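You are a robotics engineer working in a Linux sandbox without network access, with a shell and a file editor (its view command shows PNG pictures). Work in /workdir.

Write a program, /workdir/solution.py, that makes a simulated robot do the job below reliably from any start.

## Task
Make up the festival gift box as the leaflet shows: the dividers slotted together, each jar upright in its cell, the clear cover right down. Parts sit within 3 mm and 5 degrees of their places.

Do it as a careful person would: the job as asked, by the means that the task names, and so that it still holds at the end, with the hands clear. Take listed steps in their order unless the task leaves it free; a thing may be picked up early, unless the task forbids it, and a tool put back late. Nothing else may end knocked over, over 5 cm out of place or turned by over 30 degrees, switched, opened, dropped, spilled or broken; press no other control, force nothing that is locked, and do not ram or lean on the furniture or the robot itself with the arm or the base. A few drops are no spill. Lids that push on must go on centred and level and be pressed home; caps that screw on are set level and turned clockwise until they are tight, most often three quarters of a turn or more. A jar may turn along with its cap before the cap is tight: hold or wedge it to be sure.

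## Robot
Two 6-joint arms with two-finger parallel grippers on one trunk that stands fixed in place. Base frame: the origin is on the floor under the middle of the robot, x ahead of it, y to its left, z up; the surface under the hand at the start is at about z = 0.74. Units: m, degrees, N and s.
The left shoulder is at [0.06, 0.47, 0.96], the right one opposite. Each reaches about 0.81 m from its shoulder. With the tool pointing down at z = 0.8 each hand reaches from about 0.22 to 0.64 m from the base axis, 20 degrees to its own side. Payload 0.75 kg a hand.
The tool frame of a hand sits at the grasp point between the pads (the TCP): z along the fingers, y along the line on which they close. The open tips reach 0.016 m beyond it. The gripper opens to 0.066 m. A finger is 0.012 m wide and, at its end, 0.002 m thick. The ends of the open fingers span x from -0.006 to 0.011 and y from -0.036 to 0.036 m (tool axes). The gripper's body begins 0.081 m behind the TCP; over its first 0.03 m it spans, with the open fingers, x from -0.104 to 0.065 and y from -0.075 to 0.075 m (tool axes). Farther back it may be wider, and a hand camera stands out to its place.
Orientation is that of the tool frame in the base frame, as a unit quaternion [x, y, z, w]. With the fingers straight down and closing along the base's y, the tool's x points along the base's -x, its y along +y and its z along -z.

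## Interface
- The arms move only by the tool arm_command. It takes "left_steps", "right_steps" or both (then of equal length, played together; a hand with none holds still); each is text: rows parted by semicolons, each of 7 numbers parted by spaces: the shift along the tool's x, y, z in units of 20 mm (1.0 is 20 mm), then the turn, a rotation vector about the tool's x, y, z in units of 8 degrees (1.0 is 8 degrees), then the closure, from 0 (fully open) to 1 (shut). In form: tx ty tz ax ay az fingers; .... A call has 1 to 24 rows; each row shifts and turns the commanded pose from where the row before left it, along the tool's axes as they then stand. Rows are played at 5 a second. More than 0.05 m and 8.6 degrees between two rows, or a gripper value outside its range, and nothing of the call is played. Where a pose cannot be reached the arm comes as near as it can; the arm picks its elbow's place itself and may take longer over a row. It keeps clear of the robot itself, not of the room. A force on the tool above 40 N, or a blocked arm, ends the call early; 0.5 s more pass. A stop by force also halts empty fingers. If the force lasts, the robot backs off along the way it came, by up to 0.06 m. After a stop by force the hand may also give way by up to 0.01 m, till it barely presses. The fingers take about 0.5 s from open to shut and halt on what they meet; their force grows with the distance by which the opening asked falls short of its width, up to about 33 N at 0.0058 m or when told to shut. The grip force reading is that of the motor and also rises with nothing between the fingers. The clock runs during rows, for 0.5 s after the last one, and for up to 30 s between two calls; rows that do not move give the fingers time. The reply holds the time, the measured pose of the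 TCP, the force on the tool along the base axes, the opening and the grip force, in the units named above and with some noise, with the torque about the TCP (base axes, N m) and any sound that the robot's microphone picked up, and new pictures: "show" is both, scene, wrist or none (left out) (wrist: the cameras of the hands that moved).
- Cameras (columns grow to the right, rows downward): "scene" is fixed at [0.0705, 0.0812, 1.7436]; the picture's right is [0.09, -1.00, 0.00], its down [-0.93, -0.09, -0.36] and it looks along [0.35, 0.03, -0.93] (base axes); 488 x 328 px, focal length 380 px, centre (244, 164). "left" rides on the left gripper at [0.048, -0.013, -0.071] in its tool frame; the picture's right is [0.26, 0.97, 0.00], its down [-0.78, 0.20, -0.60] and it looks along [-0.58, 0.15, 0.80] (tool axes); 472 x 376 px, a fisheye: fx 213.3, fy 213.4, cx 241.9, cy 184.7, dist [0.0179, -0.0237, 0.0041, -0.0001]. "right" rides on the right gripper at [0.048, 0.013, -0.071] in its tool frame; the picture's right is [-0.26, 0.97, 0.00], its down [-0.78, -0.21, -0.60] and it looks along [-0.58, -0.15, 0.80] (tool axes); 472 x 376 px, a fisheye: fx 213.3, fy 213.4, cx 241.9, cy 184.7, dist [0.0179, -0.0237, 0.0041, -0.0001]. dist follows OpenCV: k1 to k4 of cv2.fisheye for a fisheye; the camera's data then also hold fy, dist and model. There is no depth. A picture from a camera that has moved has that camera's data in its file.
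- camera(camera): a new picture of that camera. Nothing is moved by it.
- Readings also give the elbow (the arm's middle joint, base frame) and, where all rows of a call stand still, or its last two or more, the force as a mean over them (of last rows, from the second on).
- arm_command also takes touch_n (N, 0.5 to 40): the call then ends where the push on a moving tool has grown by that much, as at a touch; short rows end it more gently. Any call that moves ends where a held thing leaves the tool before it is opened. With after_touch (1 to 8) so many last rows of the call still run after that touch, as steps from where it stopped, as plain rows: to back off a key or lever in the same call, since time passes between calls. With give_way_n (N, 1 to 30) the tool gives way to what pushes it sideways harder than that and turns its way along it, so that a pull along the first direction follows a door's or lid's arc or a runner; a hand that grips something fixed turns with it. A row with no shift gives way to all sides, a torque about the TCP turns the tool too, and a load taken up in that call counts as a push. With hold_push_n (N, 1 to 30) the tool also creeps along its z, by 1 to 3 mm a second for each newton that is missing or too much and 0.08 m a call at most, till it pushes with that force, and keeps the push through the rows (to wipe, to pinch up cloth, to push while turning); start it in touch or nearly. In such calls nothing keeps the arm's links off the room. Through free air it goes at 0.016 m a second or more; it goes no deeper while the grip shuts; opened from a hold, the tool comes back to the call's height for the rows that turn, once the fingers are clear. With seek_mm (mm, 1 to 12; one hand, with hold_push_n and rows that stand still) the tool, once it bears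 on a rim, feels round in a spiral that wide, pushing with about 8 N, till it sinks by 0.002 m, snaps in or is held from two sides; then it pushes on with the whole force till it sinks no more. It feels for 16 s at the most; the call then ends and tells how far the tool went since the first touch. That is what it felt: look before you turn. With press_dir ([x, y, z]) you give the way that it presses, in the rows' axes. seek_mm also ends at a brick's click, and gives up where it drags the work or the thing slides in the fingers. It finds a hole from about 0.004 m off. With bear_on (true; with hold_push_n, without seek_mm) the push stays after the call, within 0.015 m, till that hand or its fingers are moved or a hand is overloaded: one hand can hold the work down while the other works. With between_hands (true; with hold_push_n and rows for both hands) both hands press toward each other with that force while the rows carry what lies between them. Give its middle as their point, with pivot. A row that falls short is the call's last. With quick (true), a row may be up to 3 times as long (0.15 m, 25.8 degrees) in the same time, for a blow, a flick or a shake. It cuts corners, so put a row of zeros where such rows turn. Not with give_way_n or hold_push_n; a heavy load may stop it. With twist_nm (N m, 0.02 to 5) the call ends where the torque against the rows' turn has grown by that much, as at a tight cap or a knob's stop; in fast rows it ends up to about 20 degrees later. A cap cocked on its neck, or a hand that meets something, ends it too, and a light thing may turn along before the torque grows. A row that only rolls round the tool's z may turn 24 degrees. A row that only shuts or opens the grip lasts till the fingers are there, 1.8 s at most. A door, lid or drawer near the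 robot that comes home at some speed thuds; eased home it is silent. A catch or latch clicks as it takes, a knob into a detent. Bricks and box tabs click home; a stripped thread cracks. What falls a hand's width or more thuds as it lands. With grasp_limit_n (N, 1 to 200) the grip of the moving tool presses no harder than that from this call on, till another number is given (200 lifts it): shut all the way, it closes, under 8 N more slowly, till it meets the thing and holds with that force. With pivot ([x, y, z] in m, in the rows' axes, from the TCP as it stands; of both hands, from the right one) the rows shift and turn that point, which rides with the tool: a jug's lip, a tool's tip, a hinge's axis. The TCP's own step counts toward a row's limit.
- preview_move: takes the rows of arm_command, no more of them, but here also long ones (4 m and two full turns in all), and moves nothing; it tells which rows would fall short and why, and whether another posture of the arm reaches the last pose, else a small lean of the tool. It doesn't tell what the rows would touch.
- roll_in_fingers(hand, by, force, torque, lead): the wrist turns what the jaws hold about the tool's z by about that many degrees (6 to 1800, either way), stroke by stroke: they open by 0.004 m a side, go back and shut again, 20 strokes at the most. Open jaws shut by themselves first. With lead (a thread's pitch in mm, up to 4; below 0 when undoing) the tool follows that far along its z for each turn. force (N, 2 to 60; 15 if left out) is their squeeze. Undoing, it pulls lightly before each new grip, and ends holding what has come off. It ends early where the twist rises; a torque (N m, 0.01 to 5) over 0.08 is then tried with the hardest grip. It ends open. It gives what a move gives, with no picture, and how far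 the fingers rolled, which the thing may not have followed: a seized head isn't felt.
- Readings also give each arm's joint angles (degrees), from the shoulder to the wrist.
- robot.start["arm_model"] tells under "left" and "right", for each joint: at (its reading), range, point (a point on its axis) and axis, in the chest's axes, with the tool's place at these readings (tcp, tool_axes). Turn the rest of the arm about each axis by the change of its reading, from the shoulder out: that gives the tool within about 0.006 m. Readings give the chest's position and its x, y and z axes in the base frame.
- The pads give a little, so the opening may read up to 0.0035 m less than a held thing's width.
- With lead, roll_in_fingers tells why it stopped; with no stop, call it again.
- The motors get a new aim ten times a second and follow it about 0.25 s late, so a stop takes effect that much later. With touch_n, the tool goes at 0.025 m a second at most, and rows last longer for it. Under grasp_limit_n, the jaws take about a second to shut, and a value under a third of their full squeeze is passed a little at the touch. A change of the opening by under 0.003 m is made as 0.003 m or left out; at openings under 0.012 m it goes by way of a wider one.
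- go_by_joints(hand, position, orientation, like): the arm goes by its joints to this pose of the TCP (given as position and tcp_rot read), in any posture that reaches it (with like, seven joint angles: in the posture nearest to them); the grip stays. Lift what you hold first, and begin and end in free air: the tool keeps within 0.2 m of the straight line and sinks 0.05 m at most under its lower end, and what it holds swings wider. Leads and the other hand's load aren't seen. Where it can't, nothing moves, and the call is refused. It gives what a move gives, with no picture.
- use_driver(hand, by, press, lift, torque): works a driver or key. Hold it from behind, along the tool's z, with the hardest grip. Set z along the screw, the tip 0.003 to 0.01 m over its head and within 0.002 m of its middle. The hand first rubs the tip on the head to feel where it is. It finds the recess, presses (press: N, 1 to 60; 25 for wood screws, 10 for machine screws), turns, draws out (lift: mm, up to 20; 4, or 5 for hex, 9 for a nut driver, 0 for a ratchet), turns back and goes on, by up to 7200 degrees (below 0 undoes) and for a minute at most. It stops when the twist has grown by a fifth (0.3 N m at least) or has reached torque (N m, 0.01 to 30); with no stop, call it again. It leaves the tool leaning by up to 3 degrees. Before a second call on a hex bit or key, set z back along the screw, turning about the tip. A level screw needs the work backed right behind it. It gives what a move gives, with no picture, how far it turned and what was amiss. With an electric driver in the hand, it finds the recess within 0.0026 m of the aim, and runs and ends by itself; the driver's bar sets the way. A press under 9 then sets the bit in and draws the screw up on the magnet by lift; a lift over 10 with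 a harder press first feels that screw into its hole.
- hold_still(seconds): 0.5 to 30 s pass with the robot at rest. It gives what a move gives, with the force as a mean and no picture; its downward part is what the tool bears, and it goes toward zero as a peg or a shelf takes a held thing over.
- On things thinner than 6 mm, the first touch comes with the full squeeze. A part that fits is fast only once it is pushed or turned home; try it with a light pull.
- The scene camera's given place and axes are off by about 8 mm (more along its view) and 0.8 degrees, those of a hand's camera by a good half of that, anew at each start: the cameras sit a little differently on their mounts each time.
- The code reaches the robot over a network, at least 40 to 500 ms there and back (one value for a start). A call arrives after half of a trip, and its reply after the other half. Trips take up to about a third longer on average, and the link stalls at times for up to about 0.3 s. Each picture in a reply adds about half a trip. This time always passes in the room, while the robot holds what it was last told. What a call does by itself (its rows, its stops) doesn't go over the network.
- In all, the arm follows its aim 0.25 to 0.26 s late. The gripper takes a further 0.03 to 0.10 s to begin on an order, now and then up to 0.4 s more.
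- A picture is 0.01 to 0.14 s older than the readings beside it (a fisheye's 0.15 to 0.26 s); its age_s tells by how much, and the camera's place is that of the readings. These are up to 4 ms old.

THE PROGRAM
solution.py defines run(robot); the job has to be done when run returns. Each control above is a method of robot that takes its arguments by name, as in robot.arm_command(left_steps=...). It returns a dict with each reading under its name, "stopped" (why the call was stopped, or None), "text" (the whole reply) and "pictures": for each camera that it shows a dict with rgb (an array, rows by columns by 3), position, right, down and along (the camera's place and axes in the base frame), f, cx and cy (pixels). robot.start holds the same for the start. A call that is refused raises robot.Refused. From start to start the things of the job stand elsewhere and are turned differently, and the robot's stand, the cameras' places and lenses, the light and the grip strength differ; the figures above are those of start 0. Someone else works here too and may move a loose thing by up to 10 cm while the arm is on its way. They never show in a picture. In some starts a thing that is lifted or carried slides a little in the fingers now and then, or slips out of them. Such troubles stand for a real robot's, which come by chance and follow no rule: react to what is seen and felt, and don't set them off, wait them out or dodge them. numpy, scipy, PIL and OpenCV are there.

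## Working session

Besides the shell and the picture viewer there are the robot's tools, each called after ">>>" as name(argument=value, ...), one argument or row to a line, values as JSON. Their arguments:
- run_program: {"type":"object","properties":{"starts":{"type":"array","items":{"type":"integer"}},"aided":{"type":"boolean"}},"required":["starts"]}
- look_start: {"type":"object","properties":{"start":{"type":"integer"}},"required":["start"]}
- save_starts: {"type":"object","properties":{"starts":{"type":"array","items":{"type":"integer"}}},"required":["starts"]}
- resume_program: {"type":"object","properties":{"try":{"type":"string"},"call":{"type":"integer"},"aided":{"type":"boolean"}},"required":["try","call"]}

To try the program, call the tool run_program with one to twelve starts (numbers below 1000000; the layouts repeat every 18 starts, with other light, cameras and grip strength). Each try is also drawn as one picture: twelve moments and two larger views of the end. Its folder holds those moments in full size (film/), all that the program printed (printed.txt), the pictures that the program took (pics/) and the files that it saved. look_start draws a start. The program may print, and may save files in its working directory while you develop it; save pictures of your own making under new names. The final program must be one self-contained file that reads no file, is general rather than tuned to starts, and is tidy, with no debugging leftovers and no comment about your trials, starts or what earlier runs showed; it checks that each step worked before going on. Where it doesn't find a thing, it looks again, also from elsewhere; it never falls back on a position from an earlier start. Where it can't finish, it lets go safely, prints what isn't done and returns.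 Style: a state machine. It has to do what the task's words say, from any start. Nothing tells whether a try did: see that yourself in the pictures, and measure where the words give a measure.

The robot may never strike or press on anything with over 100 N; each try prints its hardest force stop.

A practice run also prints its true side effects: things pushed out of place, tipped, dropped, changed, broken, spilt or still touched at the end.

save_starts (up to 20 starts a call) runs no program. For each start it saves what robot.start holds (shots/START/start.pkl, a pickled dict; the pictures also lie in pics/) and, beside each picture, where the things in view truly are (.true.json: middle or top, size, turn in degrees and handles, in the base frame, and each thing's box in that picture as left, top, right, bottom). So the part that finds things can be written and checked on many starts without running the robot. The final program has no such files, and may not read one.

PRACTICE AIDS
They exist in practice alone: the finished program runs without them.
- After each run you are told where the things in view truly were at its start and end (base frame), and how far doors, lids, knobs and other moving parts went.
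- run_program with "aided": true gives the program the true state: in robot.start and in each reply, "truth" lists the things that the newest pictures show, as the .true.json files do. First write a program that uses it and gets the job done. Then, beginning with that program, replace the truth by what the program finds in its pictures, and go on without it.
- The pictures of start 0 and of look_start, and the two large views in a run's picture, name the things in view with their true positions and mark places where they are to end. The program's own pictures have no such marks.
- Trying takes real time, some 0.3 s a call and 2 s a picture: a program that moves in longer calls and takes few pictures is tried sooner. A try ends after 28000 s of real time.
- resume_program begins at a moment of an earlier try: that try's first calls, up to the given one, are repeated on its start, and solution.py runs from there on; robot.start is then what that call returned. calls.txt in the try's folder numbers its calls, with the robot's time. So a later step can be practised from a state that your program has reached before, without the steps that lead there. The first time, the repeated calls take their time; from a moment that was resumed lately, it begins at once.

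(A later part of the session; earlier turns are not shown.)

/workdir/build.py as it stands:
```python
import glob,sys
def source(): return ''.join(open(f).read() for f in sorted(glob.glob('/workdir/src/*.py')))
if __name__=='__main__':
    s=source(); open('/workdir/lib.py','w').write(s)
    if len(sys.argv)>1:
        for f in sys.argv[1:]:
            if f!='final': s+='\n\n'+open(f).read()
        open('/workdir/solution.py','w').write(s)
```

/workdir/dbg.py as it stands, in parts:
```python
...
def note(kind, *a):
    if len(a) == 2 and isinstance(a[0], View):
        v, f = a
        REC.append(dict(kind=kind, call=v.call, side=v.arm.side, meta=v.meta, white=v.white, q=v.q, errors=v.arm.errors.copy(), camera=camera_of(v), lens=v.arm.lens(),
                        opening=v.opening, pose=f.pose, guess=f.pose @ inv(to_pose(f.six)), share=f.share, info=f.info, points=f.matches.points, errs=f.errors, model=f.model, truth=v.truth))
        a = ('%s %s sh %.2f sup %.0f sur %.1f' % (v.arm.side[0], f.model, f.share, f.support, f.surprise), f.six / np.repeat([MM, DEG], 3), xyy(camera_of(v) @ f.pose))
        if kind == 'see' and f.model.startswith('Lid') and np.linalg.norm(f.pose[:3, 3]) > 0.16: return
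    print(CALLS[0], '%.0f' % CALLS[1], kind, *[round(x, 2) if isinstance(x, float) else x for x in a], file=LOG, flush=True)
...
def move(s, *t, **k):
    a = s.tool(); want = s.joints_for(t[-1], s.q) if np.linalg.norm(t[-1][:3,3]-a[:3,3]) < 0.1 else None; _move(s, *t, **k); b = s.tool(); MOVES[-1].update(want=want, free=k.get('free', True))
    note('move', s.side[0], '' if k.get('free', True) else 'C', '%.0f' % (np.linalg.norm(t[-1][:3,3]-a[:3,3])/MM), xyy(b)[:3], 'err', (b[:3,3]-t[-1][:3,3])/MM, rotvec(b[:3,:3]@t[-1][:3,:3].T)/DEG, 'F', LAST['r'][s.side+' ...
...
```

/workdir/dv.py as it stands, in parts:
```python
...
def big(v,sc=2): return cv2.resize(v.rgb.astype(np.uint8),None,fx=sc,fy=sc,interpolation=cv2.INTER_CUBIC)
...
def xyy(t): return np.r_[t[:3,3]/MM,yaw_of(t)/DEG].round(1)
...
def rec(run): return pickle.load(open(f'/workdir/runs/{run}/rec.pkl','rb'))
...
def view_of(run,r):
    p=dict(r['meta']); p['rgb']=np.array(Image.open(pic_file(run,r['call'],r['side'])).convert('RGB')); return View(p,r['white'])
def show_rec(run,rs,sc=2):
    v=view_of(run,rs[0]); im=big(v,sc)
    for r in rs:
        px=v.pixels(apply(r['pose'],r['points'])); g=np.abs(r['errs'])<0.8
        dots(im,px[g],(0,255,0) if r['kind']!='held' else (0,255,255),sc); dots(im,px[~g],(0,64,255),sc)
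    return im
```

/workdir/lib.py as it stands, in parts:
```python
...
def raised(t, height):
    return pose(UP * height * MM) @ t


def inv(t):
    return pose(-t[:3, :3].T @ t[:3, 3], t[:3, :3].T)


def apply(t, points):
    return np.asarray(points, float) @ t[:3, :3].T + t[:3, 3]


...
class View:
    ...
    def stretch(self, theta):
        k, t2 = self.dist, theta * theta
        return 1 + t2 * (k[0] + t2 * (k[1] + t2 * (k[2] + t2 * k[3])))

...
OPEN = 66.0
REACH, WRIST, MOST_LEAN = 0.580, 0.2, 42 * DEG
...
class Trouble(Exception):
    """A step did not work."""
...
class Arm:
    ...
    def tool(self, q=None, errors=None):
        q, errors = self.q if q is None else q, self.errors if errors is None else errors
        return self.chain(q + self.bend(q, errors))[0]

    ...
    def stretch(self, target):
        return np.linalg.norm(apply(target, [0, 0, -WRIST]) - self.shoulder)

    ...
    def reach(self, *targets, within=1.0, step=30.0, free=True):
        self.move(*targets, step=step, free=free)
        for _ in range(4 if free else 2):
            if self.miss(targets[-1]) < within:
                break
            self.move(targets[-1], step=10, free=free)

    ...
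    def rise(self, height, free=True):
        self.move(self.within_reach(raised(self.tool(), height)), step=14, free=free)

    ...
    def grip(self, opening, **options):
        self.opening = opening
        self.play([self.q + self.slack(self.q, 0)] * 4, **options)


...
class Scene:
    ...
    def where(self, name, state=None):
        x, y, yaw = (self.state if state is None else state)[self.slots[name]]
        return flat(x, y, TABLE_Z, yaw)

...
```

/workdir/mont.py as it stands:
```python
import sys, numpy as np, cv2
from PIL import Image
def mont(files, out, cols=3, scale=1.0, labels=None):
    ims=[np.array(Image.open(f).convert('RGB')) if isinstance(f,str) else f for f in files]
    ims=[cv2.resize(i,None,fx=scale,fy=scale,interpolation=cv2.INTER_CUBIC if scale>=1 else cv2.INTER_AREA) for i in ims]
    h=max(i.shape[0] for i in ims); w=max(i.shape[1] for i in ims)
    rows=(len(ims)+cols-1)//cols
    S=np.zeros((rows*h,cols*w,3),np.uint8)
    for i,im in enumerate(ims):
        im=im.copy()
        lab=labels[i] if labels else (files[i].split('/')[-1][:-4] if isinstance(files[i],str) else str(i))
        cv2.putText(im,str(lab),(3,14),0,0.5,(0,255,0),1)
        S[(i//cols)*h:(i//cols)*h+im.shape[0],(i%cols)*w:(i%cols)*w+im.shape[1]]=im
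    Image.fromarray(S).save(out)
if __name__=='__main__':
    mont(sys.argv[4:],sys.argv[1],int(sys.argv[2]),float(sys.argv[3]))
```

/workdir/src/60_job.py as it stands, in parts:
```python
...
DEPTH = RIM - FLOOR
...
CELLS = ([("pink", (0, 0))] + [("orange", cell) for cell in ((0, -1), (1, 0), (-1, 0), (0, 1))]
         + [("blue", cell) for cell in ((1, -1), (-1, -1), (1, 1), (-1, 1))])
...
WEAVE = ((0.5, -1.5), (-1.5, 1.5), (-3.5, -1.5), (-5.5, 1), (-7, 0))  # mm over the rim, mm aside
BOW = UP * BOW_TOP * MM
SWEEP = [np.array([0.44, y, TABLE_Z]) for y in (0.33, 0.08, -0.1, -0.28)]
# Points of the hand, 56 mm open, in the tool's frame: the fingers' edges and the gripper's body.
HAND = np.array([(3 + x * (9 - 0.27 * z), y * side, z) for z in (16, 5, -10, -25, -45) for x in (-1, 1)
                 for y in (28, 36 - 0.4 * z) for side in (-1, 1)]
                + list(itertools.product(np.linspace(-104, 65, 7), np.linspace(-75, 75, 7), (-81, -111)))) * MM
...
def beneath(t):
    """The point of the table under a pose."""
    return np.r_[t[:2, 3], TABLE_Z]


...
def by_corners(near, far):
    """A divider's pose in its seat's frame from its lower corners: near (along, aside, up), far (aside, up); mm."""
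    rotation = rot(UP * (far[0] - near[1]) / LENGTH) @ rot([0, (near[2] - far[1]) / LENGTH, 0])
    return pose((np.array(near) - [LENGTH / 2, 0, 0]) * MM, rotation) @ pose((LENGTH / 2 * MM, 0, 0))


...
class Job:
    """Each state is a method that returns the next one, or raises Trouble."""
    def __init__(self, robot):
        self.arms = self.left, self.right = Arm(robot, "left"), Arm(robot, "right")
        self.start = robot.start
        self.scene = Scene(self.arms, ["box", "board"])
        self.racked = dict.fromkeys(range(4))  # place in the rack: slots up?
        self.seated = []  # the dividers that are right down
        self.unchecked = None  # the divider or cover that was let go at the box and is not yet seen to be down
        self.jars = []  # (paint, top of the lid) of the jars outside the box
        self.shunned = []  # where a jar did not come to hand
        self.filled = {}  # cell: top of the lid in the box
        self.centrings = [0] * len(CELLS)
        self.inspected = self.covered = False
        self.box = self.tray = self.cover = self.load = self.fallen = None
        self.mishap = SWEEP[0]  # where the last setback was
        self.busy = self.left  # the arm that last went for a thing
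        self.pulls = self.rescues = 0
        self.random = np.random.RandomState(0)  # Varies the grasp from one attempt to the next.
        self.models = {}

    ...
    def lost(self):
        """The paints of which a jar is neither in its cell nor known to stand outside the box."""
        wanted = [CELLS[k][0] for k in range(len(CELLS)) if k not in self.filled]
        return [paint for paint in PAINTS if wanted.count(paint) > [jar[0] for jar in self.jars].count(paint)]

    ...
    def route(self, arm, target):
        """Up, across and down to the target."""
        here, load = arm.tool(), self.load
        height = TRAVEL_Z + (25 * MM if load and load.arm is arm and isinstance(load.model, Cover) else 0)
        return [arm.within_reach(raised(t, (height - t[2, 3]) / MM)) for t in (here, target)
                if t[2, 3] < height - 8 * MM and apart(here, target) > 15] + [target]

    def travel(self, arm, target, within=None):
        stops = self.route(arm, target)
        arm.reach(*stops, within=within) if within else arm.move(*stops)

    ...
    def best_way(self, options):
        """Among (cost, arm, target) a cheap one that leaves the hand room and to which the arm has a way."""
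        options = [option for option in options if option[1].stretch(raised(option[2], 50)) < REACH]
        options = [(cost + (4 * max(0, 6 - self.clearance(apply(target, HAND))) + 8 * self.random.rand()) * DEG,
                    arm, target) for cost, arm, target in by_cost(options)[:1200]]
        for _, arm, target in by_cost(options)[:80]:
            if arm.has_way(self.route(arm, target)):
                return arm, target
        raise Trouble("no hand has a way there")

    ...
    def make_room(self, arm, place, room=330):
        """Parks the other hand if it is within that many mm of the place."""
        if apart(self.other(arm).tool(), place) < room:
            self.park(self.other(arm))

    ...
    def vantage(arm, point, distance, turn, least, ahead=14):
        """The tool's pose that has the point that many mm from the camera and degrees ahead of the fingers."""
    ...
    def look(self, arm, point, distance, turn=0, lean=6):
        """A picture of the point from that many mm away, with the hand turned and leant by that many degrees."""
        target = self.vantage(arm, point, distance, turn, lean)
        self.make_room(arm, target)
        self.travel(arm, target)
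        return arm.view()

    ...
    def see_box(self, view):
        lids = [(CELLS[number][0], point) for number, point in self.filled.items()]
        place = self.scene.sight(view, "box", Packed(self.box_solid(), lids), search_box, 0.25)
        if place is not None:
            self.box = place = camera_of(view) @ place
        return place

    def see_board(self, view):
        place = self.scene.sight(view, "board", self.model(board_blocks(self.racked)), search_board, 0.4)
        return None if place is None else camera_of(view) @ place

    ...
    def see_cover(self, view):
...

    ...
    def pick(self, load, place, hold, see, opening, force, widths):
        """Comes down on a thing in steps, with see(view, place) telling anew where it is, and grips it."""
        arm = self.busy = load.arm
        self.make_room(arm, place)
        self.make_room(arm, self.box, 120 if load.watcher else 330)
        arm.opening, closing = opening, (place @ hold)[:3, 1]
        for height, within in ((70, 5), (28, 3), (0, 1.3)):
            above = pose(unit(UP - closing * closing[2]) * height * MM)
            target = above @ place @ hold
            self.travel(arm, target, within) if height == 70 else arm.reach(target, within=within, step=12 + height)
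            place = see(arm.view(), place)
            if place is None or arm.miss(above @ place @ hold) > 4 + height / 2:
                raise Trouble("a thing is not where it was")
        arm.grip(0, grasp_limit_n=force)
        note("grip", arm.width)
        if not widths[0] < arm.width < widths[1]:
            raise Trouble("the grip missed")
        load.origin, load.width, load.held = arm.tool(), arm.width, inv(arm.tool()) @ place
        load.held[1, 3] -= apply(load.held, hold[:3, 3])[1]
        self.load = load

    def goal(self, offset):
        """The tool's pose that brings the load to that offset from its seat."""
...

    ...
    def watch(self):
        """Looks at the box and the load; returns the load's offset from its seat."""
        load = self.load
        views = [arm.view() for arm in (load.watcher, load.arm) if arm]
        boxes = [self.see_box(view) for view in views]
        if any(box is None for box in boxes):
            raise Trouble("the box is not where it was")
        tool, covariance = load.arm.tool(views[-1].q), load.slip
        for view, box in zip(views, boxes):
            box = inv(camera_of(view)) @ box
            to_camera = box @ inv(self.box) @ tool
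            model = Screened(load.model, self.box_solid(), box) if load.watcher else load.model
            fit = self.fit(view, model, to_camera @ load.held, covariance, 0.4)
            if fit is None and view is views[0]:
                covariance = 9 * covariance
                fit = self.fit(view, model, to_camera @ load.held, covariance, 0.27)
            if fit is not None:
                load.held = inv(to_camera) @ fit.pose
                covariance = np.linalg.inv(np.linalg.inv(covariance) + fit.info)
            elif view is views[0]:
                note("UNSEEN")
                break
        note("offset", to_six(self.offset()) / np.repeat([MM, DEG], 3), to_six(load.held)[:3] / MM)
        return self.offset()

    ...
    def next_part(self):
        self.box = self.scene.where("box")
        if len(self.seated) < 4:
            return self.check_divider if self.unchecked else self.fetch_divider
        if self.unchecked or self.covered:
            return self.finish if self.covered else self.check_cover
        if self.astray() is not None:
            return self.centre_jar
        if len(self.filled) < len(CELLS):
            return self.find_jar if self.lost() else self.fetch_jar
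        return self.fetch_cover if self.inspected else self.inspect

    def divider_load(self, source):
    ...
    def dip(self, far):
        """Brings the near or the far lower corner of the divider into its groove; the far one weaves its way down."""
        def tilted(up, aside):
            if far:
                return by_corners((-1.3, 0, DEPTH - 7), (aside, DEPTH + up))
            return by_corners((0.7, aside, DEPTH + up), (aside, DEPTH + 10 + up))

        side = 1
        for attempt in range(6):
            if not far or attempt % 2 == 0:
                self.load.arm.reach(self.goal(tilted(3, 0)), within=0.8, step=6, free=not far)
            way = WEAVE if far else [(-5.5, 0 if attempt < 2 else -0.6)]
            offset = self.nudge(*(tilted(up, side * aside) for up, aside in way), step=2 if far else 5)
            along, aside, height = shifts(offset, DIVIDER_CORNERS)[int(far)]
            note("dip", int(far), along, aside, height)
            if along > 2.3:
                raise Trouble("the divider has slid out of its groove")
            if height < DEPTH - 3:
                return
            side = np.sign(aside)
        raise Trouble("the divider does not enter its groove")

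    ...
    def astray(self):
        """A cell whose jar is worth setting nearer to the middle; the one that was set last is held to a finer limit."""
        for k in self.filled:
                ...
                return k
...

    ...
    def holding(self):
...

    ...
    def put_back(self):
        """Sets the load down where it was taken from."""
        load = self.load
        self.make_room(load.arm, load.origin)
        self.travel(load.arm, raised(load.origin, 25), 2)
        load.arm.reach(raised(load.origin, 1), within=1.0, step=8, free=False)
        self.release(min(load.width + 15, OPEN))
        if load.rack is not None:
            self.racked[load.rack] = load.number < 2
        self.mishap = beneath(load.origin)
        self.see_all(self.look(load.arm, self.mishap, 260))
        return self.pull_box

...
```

```bash
cd /workdir && python3 - <<'EOF'
from dv import *
run='028_start12'; R=rec(run); ims=[]
for c in (552,557):
    for r in [r for r in R if r['call']==c and 'Packed' in r['model']]:
        ims.append(show_rec(run,[r],1.5)); print(c,r['share'],[(t['name'][:4],t['centre'],t['yaw']) for t in r['truth'] if 'gift' in t['name']],xyy(r['camera']@r['pose']))
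mont(ims,'v/a.png',2,1)
EOF
grep -n "measure . Packed" runs/028_start12/log.txt | awk '$1+0>0' | awk '{split($1,a,":"); if (a[2]>500 && a[2]<556) print}' | cut -c1-140 | tail -22 | awk '{print $1,$4,$7,$9,$11,$(NF-3),$(NF-2),$(NF-1),$NF}'
```

```text
552 0.2907924463349148 [('gift', [0.396, 0.057, 0.757], -94.0)] [399.1  54.4 740.1  -4.3]
557 0.23298163878606432 [('gift', [0.396, 0.057, 0.757], -94.0)] [399.4  54.4 740.6  -4.3]
557 0.3368266346555374 [('gift', [0.396, 0.057, 0.757], -94.0)] [399.9  57.5 740.1  -4.1]
899:507 l 0.56 306 1.4 [400.6 53.8 738.8 -4.5]
906:509 l 0.67 227 0.4 [400.2 53.4 739.9 -4.6]
911:511 l 0.50 272 1.3 [399.8 53.6 738.8 -4.5]
920:513 l 0.53 331 0.9 [400.6 53.4 739.1 -4.6]
925:515 l 0.66 98 0.2 [400. 53.8 739.7 -4.5]
931:517 l 0.63 168 1.9 [399.5 51.7 740.3 -4.6]
937:520 l 0.37 230 1.2 [398.4 53.1 739.3 -4.5]
945:522 l 0.60 289 0.7 [400.4 52.6 740.2 -4.4]
953:526 l 0.00 0 0.0 [399.8 53.2 740. -4.5]
954:526 l 0.00 0 0.0 [399.8 53.2 740. -4.5]
957:528 l 0.00 0 0.0 [399.8 53.2 740. -4.5]
958:528 l 0.00 0 0.0 [399.8 53.2 740. -4.5]
961:530 l 0.00 0 0.0 [399.8 53.2 740. -4.5]
962:530 l 0.00 0 0.0 [399.8 53.2 740. -4.5]
973:540 l 0.53 338 0.4 [400.2 52.7 739.4 -4.5]
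993:552 l 0.29 114 1.2 [399.1 54.4 740.1 -4.3]
```

View /workdir/v/a.png

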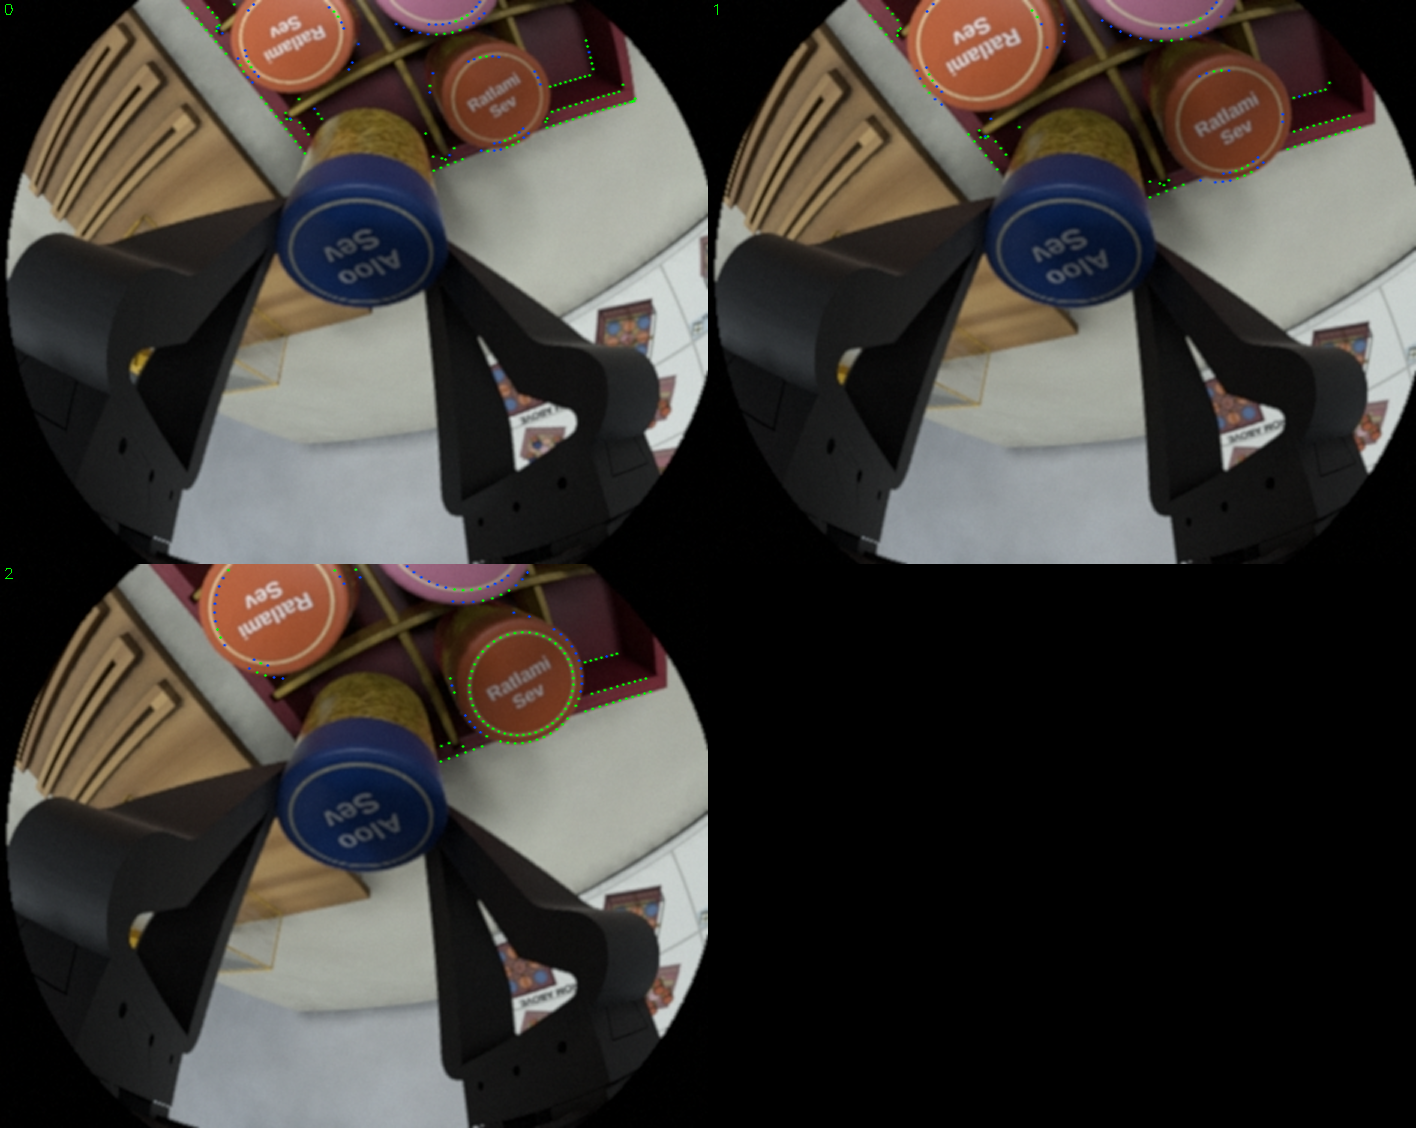

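```bash
cd /workdir && python3 - <<'EOF'
s=open('src/60_job.py').read()
def rep(a,b,n=1):
    global s
    assert s.count(a)==n,(a,s.count(a)); s=s.replace(a,b)
rep('''SWEEP = [''','''WORK_AREA = np.array([(0.33, -0.36, 0.7), (0.58, 0.42, 0.9)])  # what the hands look at
FREE_ROOM = np.array([(0.12, -0.56, 0.7), (0.67, 0.58, 1.2)])  # where they have room
SWEEP = [''')
rep('''        target = self.vantage(arm, point, distance, turn, lean)
''','''        target = self.vantage(arm, np.clip(point, *WORK_AREA), distance, turn, lean)
''')
rep('''        options = [option for option in options if option[1].stretch(raised(option[2], 50)) < REACH]
''','''        options = [(cost, arm, target) for cost, arm, target in options if arm.stretch(raised(target, 50)) < REACH
                   and np.array_equal(apply(target, HAND), np.clip(apply(target, HAND), *FREE_ROOM))]
''')
# far dip
rep('''        def tilted(up, aside):
            if far:
                return by_corners((-1.3, 0, DEPTH - 7), (aside, DEPTH + up))
            return by_corners((0.7, aside, DEPTH + up), (aside, DEPTH + 10 + up))

        side = 1
''','''        def tilted(up, aside):
            if far:
                return by_corners((-1.3 + lead[0], 0, DEPTH - 7), (aside + lead[1], DEPTH + up))
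            return by_corners((0.7 + lead[0], lead[1], DEPTH + up), (lead[1], DEPTH + 10 + up))

        side, lead = 1, np.zeros(2)  # The aim leads against the drift that the last attempts showed.
''')
rep('''            way = WEAVE if far else [(-5.5, 0 if attempt < 2 else -0.6)]
''','''            way = WEAVE if far else [(-5.5, 0)]
''')
rep('''            side = np.sign(aside)
''','''            side, drift = np.sign(aside), np.array([max(0, along + (0.8 if far else -0.7)), aside])
            lead = np.clip(lead - 0.5 * drift + [0, self.random.uniform(-0.5, 0.5)], -1.5, 1.5)
''')
rep('''        self.inspected = self.covered = False
''','''        self.inspected = self.disturbed = self.covered = False
''')
rep('''        if self.astray() is not None:
            return self.centre_jar
''','''        if self.filled and self.disturbed and not self.lost():
            return self.inspect
        if self.astray() is not None:
            return self.centre_jar
''')
rep('''        if len(self.filled) < len(CELLS):
            raise Trouble("a jar does not stand in its cell")
        self.inspected = True
''','''        if len(self.filled) < len(seen):
            raise Trouble("a jar does not stand in its cell")
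        self.inspected, self.disturbed = True, False
''')
rep('''        load = self.load
        if self.holding():
            load.arm.rise(max(10''','''        load, self.disturbed = self.load, True
        if self.holding():
            load.arm.rise(max(10''')
# put back by the held pose
rep('''        load.origin, load.width, load.held = arm.tool(), arm.width, inv(arm.tool()) @ place
        load.held[1, 3] -= apply(load.held, hold[:3, 3])[1]
        self.load = load
''','''        load.width, load.held = arm.width, inv(arm.tool()) @ place
        load.held[1, 3] -= apply(load.held, hold[:3, 3])[1]
        load.origin, self.load = arm.tool() @ load.held, load
''')
rep('''        self.make_room(load.arm, load.origin)
        self.travel(load.arm, raised(load.origin, 25), 2)
        load.arm.reach(raised(load.origin, 1), within=1.0, step=8, free=False)
''','''        target = load.origin @ inv(load.held)
        self.make_room(load.arm, target)
        self.travel(load.arm, raised(target, 25), 1.5)
        load.arm.reach(raised(target, 1), within=1.0, step=8, free=False)
''')
open('src/60_job.py','w').write(s)
EOF
cat > test_ddrop.py <<'EOF'
_seatd = Job.seat_divider
def seat_divider(s):
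    load = s.load; arm = load.arm; n = load.number
    rng = np.random.RandomState(int(abs(s.start['left_ft_force'][0] * 1000 + s.box[0, 3] * 1e5)) + n)
    stops = s.route(arm, s.goal(by_corners((0, 0, DEPTH + 35), (0, DEPTH + 35))))
    share = rng.choice([0, 0, 0.15, 0.3])
    t = stops[0].copy(); t[:3, 3] += share * (stops[1][:3, 3] - t[:3, 3]); t[2, 3] -= rng.uniform(0, 0.02)
    arm.move(t); arm.grip(12); s.load = None; arm.opening = OPEN; p = beneath(arm.tool() @ load.held)
    for turn, lean in ((45, 25), (-45, 25), (0, 6)):
        v = s.look(arm, p, 250, turn, lean); s.see_box(v); s.see_board(v); s.see_cover(v)
    b = [t for t in v.truth if 'board' in t['name']]
    note('DDROP', n, share, xyy(s.scene.where('board')), [(t['centre'], t['yaw'], t['tilt']) for t in v.truth if 'card' in t['name']])
    s.seated.append(n)
    return s.fetch_divider if n < 3 else None
Job.seat_divider = seat_divider
Job.contents = lambda s: []
Job.undone = lambda s: []
EOF
python3 build.py dbg.py test_ddrop.py; python3 -c "import solution"
```

```text
(no output)
```

>>> run_program(
  starts=[14,1,6,17],
  aided=true,
)

```text
start 14: the program ran to its end; ended at 210 s after 100 calls; force stops 0; side effects: none; picture: runs/029_start14/film.png
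truly, at the start (base frame, m): gift box middle [0.493, 0.009, 0.757], turned -91.0 degrees; card divider middle [0.268, -0.236, 0.764], turned -86.0 degrees; card divider middle [0.302, -0.233, 0.764], turned -86.0 degrees; card divider middle [0.337, -0.231, 0.764], turned -86.0 degrees; card divider middle [0.372, -0.228, 0.764], turned -86.0 degrees; aloo sev jar middle [0.402, 0.293, 0.77], turned -115.0 degrees; ratlami sev jar middle [0.471, 0.361, 0.77], turned -78.0 degrees; aloo sev jar middle [0.335, 0.361, 0.77], turned -91.0 degrees; ratlami sev jar middle [0.334, 0.225, 0.77], turned -104.0 degrees; gathiya jar middle [0.469, 0.213, 0.77], turned -82.0 degrees; ratlami sev jar middle [0.47, 0.293, 0.77], turned -80.0 degrees; aloo sev jar middle [0.334, 0.293, 0.77], turned -93.0 degrees; ratlami sev jar middle [0.402, 0.225, 0.77], turned -106.0 degrees; aloo sev jar middle [0.403, 0.361, 0.77], turned -69.0 degrees; clear cover middle [0.54, -0.306, 0.787], turned 88.0 degrees; jar tray middle [0.402, 0.293, 0.746], turned -90.0 degrees
truly, at the end (base frame, m): gift box middle [0.332, 0.045, 0.757], turned -89.0 degrees; card divider middle [0.27, -0.184, 0.773], turned -86.0 degrees; card divider middle [0.298, -0.145, 0.773], turned -87.0 degrees; card divider middle [0.327, -0.15, 0.773], turned -86.0 degrees; card divider middle [0.354, -0.148, 0.757], turned -86.0 degrees; aloo sev jar middle [0.402, 0.293, 0.77], turned -115.0 degrees; aloo sev jar middle [0.335, 0.361, 0.77], turned -91.0 degrees; ratlami sev jar middle [0.334, 0.225, 0.77], turned -104.0 degrees; gathiya jar middle [0.469, 0.213, 0.77], turned -82.0 degrees; ratlami sev jar middle [0.47, 0.293, 0.77], turned -80.0 degrees; aloo sev jar middle [0.334, 0.293, 0.77], turned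 -93.0 degrees; ratlami sev jar middle [0.402, 0.225, 0.77], turned -106.0 degrees; aloo sev jar middle [0.403, 0.361, 0.77], turned -69.0 degrees; clear cover middle [0.54, -0.306, 0.787], turned 88.0 degrees; divider board middle [0.417, -0.225, 0.749], turned -86.0 degrees; jar tray middle [0.402, 0.293, 0.746], turned -90.0 degrees
The gift box is made up.
real 228 cpu 27

start 1: the program ran to its end; ended at 230 s after 105 calls; force stops 0; side effects: none; picture: runs/029_start1/film.png
truly, at the start (base frame, m): gift box middle [0.469, 0.044, 0.757], turned -90.0 degrees; card divider middle [0.285, -0.179, 0.764], turned -103.0 degrees; card divider middle [0.319, -0.186, 0.764], turned -103.0 degrees; card divider middle [0.353, -0.194, 0.764], turned -103.0 degrees; card divider middle [0.387, -0.202, 0.764], turned -103.0 degrees; aloo sev jar middle [0.421, 0.275, 0.77], turned -115.0 degrees; ratlami sev jar middle [0.489, 0.344, 0.77], turned -78.0 degrees; aloo sev jar middle [0.353, 0.343, 0.77], turned -91.0 degrees; ratlami sev jar middle [0.353, 0.207, 0.77], turned -104.0 degrees; gathiya jar middle [0.489, 0.208, 0.77], turned -67.0 degrees; ratlami sev jar middle [0.489, 0.276, 0.77], turned -80.0 degrees; aloo sev jar middle [0.353, 0.275, 0.77], turned -93.0 degrees; ratlami sev jar middle [0.421, 0.207, 0.77], turned -106.0 degrees; aloo sev jar middle [0.421, 0.343, 0.77], turned -69.0 degrees; clear cover middle [0.502, -0.228, 0.789], turned -103.0 degrees; jar tray middle [0.421, 0.275, 0.746], turned -90.0 degrees
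truly, at the end (base frame, m): gift box middle [0.353, 0.041, 0.757], turned -84.0 degrees; card divider middle [0.285, -0.182, 0.768], turned -103.0 degrees; card divider middle [0.319, -0.187, 0.764], turned -103.0 degrees; card divider middle [0.34, -0.193, 0.757], turned -103.0 degrees; card divider middle [0.411, -0.175, 0.757], turned -103.0 degrees; aloo sev jar middle [0.421, 0.275, 0.77], turned -115.0 degrees; ratlami sev jar middle [0.489, 0.344, 0.77], turned -78.0 degrees; aloo sev jar middle [0.353, 0.343, 0.77], turned -91.0 degrees; ratlami sev jar middle [0.353, 0.207, 0.77], turned -104.0 degrees; gathiya jar middle [0.489, 0.208, 0.77], turned -67.0 degrees; ratlami sev jar middle [0.489, 0.276, 0.77], turned -80.0 degrees; aloo sev jar middle [0.353, 0.275, 0.77], turned -93.0 degrees; ratlami sev jar middle [0.421, 0.207, 0.77], turned -106.0 degrees; aloo sev jar middle [0.421, 0.343, 0.77], turned -69.0 degrees; clear cover middle [0.505, -0.228, 0.789], turned -102.0 degrees; divider board middle [0.432, -0.212, 0.749], turned -103.0 degrees
The gift box is made up.
real 251 cpu 29

start 6: the program ran to its end; ended at 233 s after 104 calls; force stops 0; side effects: none; picture: runs/029_start6/film.png
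truly, at the start (base frame, m): gift box middle [0.498, 0.037, 0.757], turned -17.0 degrees; card divider middle [0.284, -0.246, 0.764], turned -89.0 degrees; card divider middle [0.319, -0.245, 0.764], turned -89.0 degrees; card divider middle [0.354, -0.245, 0.764], turned -89.0 degrees; card divider middle [0.389, -0.244, 0.764], turned -89.0 degrees; aloo sev jar middle [0.426, 0.3, 0.77], turned -115.0 degrees; ratlami sev jar middle [0.494, 0.368, 0.77], turned -78.0 degrees; aloo sev jar middle [0.358, 0.368, 0.77], turned -91.0 degrees; ratlami sev jar middle [0.358, 0.232, 0.77], turned -104.0 degrees; gathiya jar middle [0.494, 0.232, 0.77], turned -67.0 degrees; ratlami sev jar middle [0.494, 0.3, 0.77], turned -80.0 degrees; aloo sev jar middle [0.358, 0.3, 0.77], turned -93.0 degrees; ratlami sev jar middle [0.426, 0.232, 0.77], turned -106.0 degrees; aloo sev jar middle [0.426, 0.368, 0.77], turned -69.0 degrees; clear cover middle [0.507, -0.243, 0.789], turned -89.0 degrees; divider board middle [0.434, -0.244, 0.749], turned -89.0 degrees
truly, at the end (base frame, m): gift box middle [0.381, 0.049, 0.757], turned 5.0 degrees; card divider middle [0.299, -0.195, 0.757], turned -89.0 degrees; card divider middle [0.324, -0.15, 0.76], turned -83.0 degrees; card divider middle [0.375, -0.246, 0.76], turned -89.0 degrees; card divider middle [0.411, -0.203, 0.759], turned -88.0 degrees; aloo sev jar middle [0.426, 0.3, 0.77], turned -115.0 degrees; ratlami sev jar middle [0.494, 0.368, 0.77], turned -78.0 degrees; aloo sev jar middle [0.358, 0.368, 0.77], turned -91.0 degrees; ratlami sev jar middle [0.358, 0.232, 0.77], turned -104.0 degrees; gathiya jar middle [0.494, 0.232, 0.77], turned -67.0 degrees; ratlami sev jar middle [0.494, 0.3, 0.77], turned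 -80.0 degrees; aloo sev jar middle [0.358, 0.3, 0.77], turned -93.0 degrees; ratlami sev jar middle [0.426, 0.232, 0.77], turned -106.0 degrees; aloo sev jar middle [0.426, 0.368, 0.77], turned -69.0 degrees; clear cover middle [0.514, -0.241, 0.789], turned -88.0 degrees; divider board middle [0.436, -0.244, 0.749], turned -89.0 degrees
The gift box is made up.
real 261 cpu 37

start 17: the program ran to its end; ended at 257 s after 108 calls; force stops 0; side effects: none; picture: runs/029_start17/film.png
truly, at the start (base frame, m): gift box middle [0.514, 0.08, 0.757], turned -5.0 degrees; card divider middle [0.331, -0.16, 0.764], turned -90.0 degrees; card divider middle [0.366, -0.16, 0.764], turned -90.0 degrees; card divider middle [0.401, -0.16, 0.764], turned -90.0 degrees; card divider middle [0.436, -0.16, 0.764], turned -90.0 degrees; aloo sev jar middle [0.465, 0.334, 0.77], turned -109.0 degrees; ratlami sev jar middle [0.525, 0.409, 0.77], turned -72.0 degrees; aloo sev jar middle [0.39, 0.394, 0.77], turned -85.0 degrees; ratlami sev jar middle [0.405, 0.258, 0.77], turned -98.0 degrees; gathiya jar middle [0.54, 0.274, 0.77], turned -61.0 degrees; ratlami sev jar middle [0.533, 0.341, 0.77], turned -74.0 degrees; aloo sev jar middle [0.397, 0.326, 0.77], turned -87.0 degrees; ratlami sev jar middle [0.473, 0.266, 0.77], turned -100.0 degrees; aloo sev jar middle [0.457, 0.401, 0.77], turned -63.0 degrees; clear cover middle [0.554, -0.16, 0.789], turned -90.0 degrees; divider board middle [0.481, -0.16, 0.749], turned -90.0 degrees
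truly, at the end (base frame, m): gift box middle [0.424, 0.074, 0.757], turned 0.0 degrees; card divider middle [0.351, -0.099, 0.757], turned -90.0 degrees; card divider middle [0.366, -0.16, 0.764], turned -90.0 degrees; card divider middle [0.413, -0.163, 0.757], turned -90.0 degrees; card divider middle [0.451, -0.094, 0.757], turned -88.0 degrees; aloo sev jar middle [0.465, 0.334, 0.77], turned -109.0 degrees; ratlami sev jar middle [0.525, 0.409, 0.77], turned -72.0 degrees; aloo sev jar middle [0.39, 0.394, 0.77], turned -85.0 degrees; ratlami sev jar middle [0.405, 0.258, 0.77], turned -98.0 degrees; gathiya jar middle [0.54, 0.274, 0.77], turned -61.0 degrees; ratlami sev jar middle [0.533, 0.341, 0.77], turned -74.0 degrees; aloo sev jar middle [0.397, 0.326, 0.77], turned -87.0 degrees; ratlami sev jar middle [0.473, 0.266, 0.77], turned -100.0 degrees; aloo sev jar middle [0.457, 0.401, 0.77], turned -63.0 degrees; clear cover middle [0.558, -0.159, 0.789], turned -89.0 degrees; divider board middle [0.48, -0.16, 0.749], turned -90.0 degrees
The gift box is made up.
real 270 cpu 31
```

```bash
cd /workdir && for s in 14 1 6 17; do grep DDROP runs/029_start$s/log.txt | tail -1 | sed 's/.*\] \[(/[(/' | cut -c1-200; done; python3 - <<'EOF'
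from dv import *
ims=[]
for s in (14,1,6,17):
    run=f'029_start{s}'; R=rec(run); c=max(r['call'] for r in R)
    r=[r for r in R if r['call']==c][0]; ims.append(big(view_of(run,r),2)[:520,100:844])
mont(ims,'v/a.png',2,1)
EOF
```

```text
[([0.27, -0.184, 0.773], -86.0, 0), ([0.298, -0.145, 0.773], -87.0, 0), ([0.327, -0.15, 0.773], -86.0, 180), ([0.354, -0.148, 0.757], -86.0, 62)]
[([0.285, -0.182, 0.768], -103.0, 3), ([0.319, -0.187, 0.764], -103.0, 0), ([0.34, -0.193, 0.757], -103.0, 62), ([0.411, -0.175, 0.757], -103.0, 67)]
[([0.299, -0.195, 0.757], -89.0, 64), ([0.324, -0.15, 0.76], -83.0, 89), ([0.375, -0.246, 0.76], -89.0, 90), ([0.411, -0.203, 0.759], -88.0, 126)]
[([0.351, -0.099, 0.757], -90.0, 64), ([0.366, -0.16, 0.764], -90.0, 7), ([0.413, -0.163, 0.757], -90.0, 63), ([0.451, -0.094, 0.757], -88.0, 65)]
```

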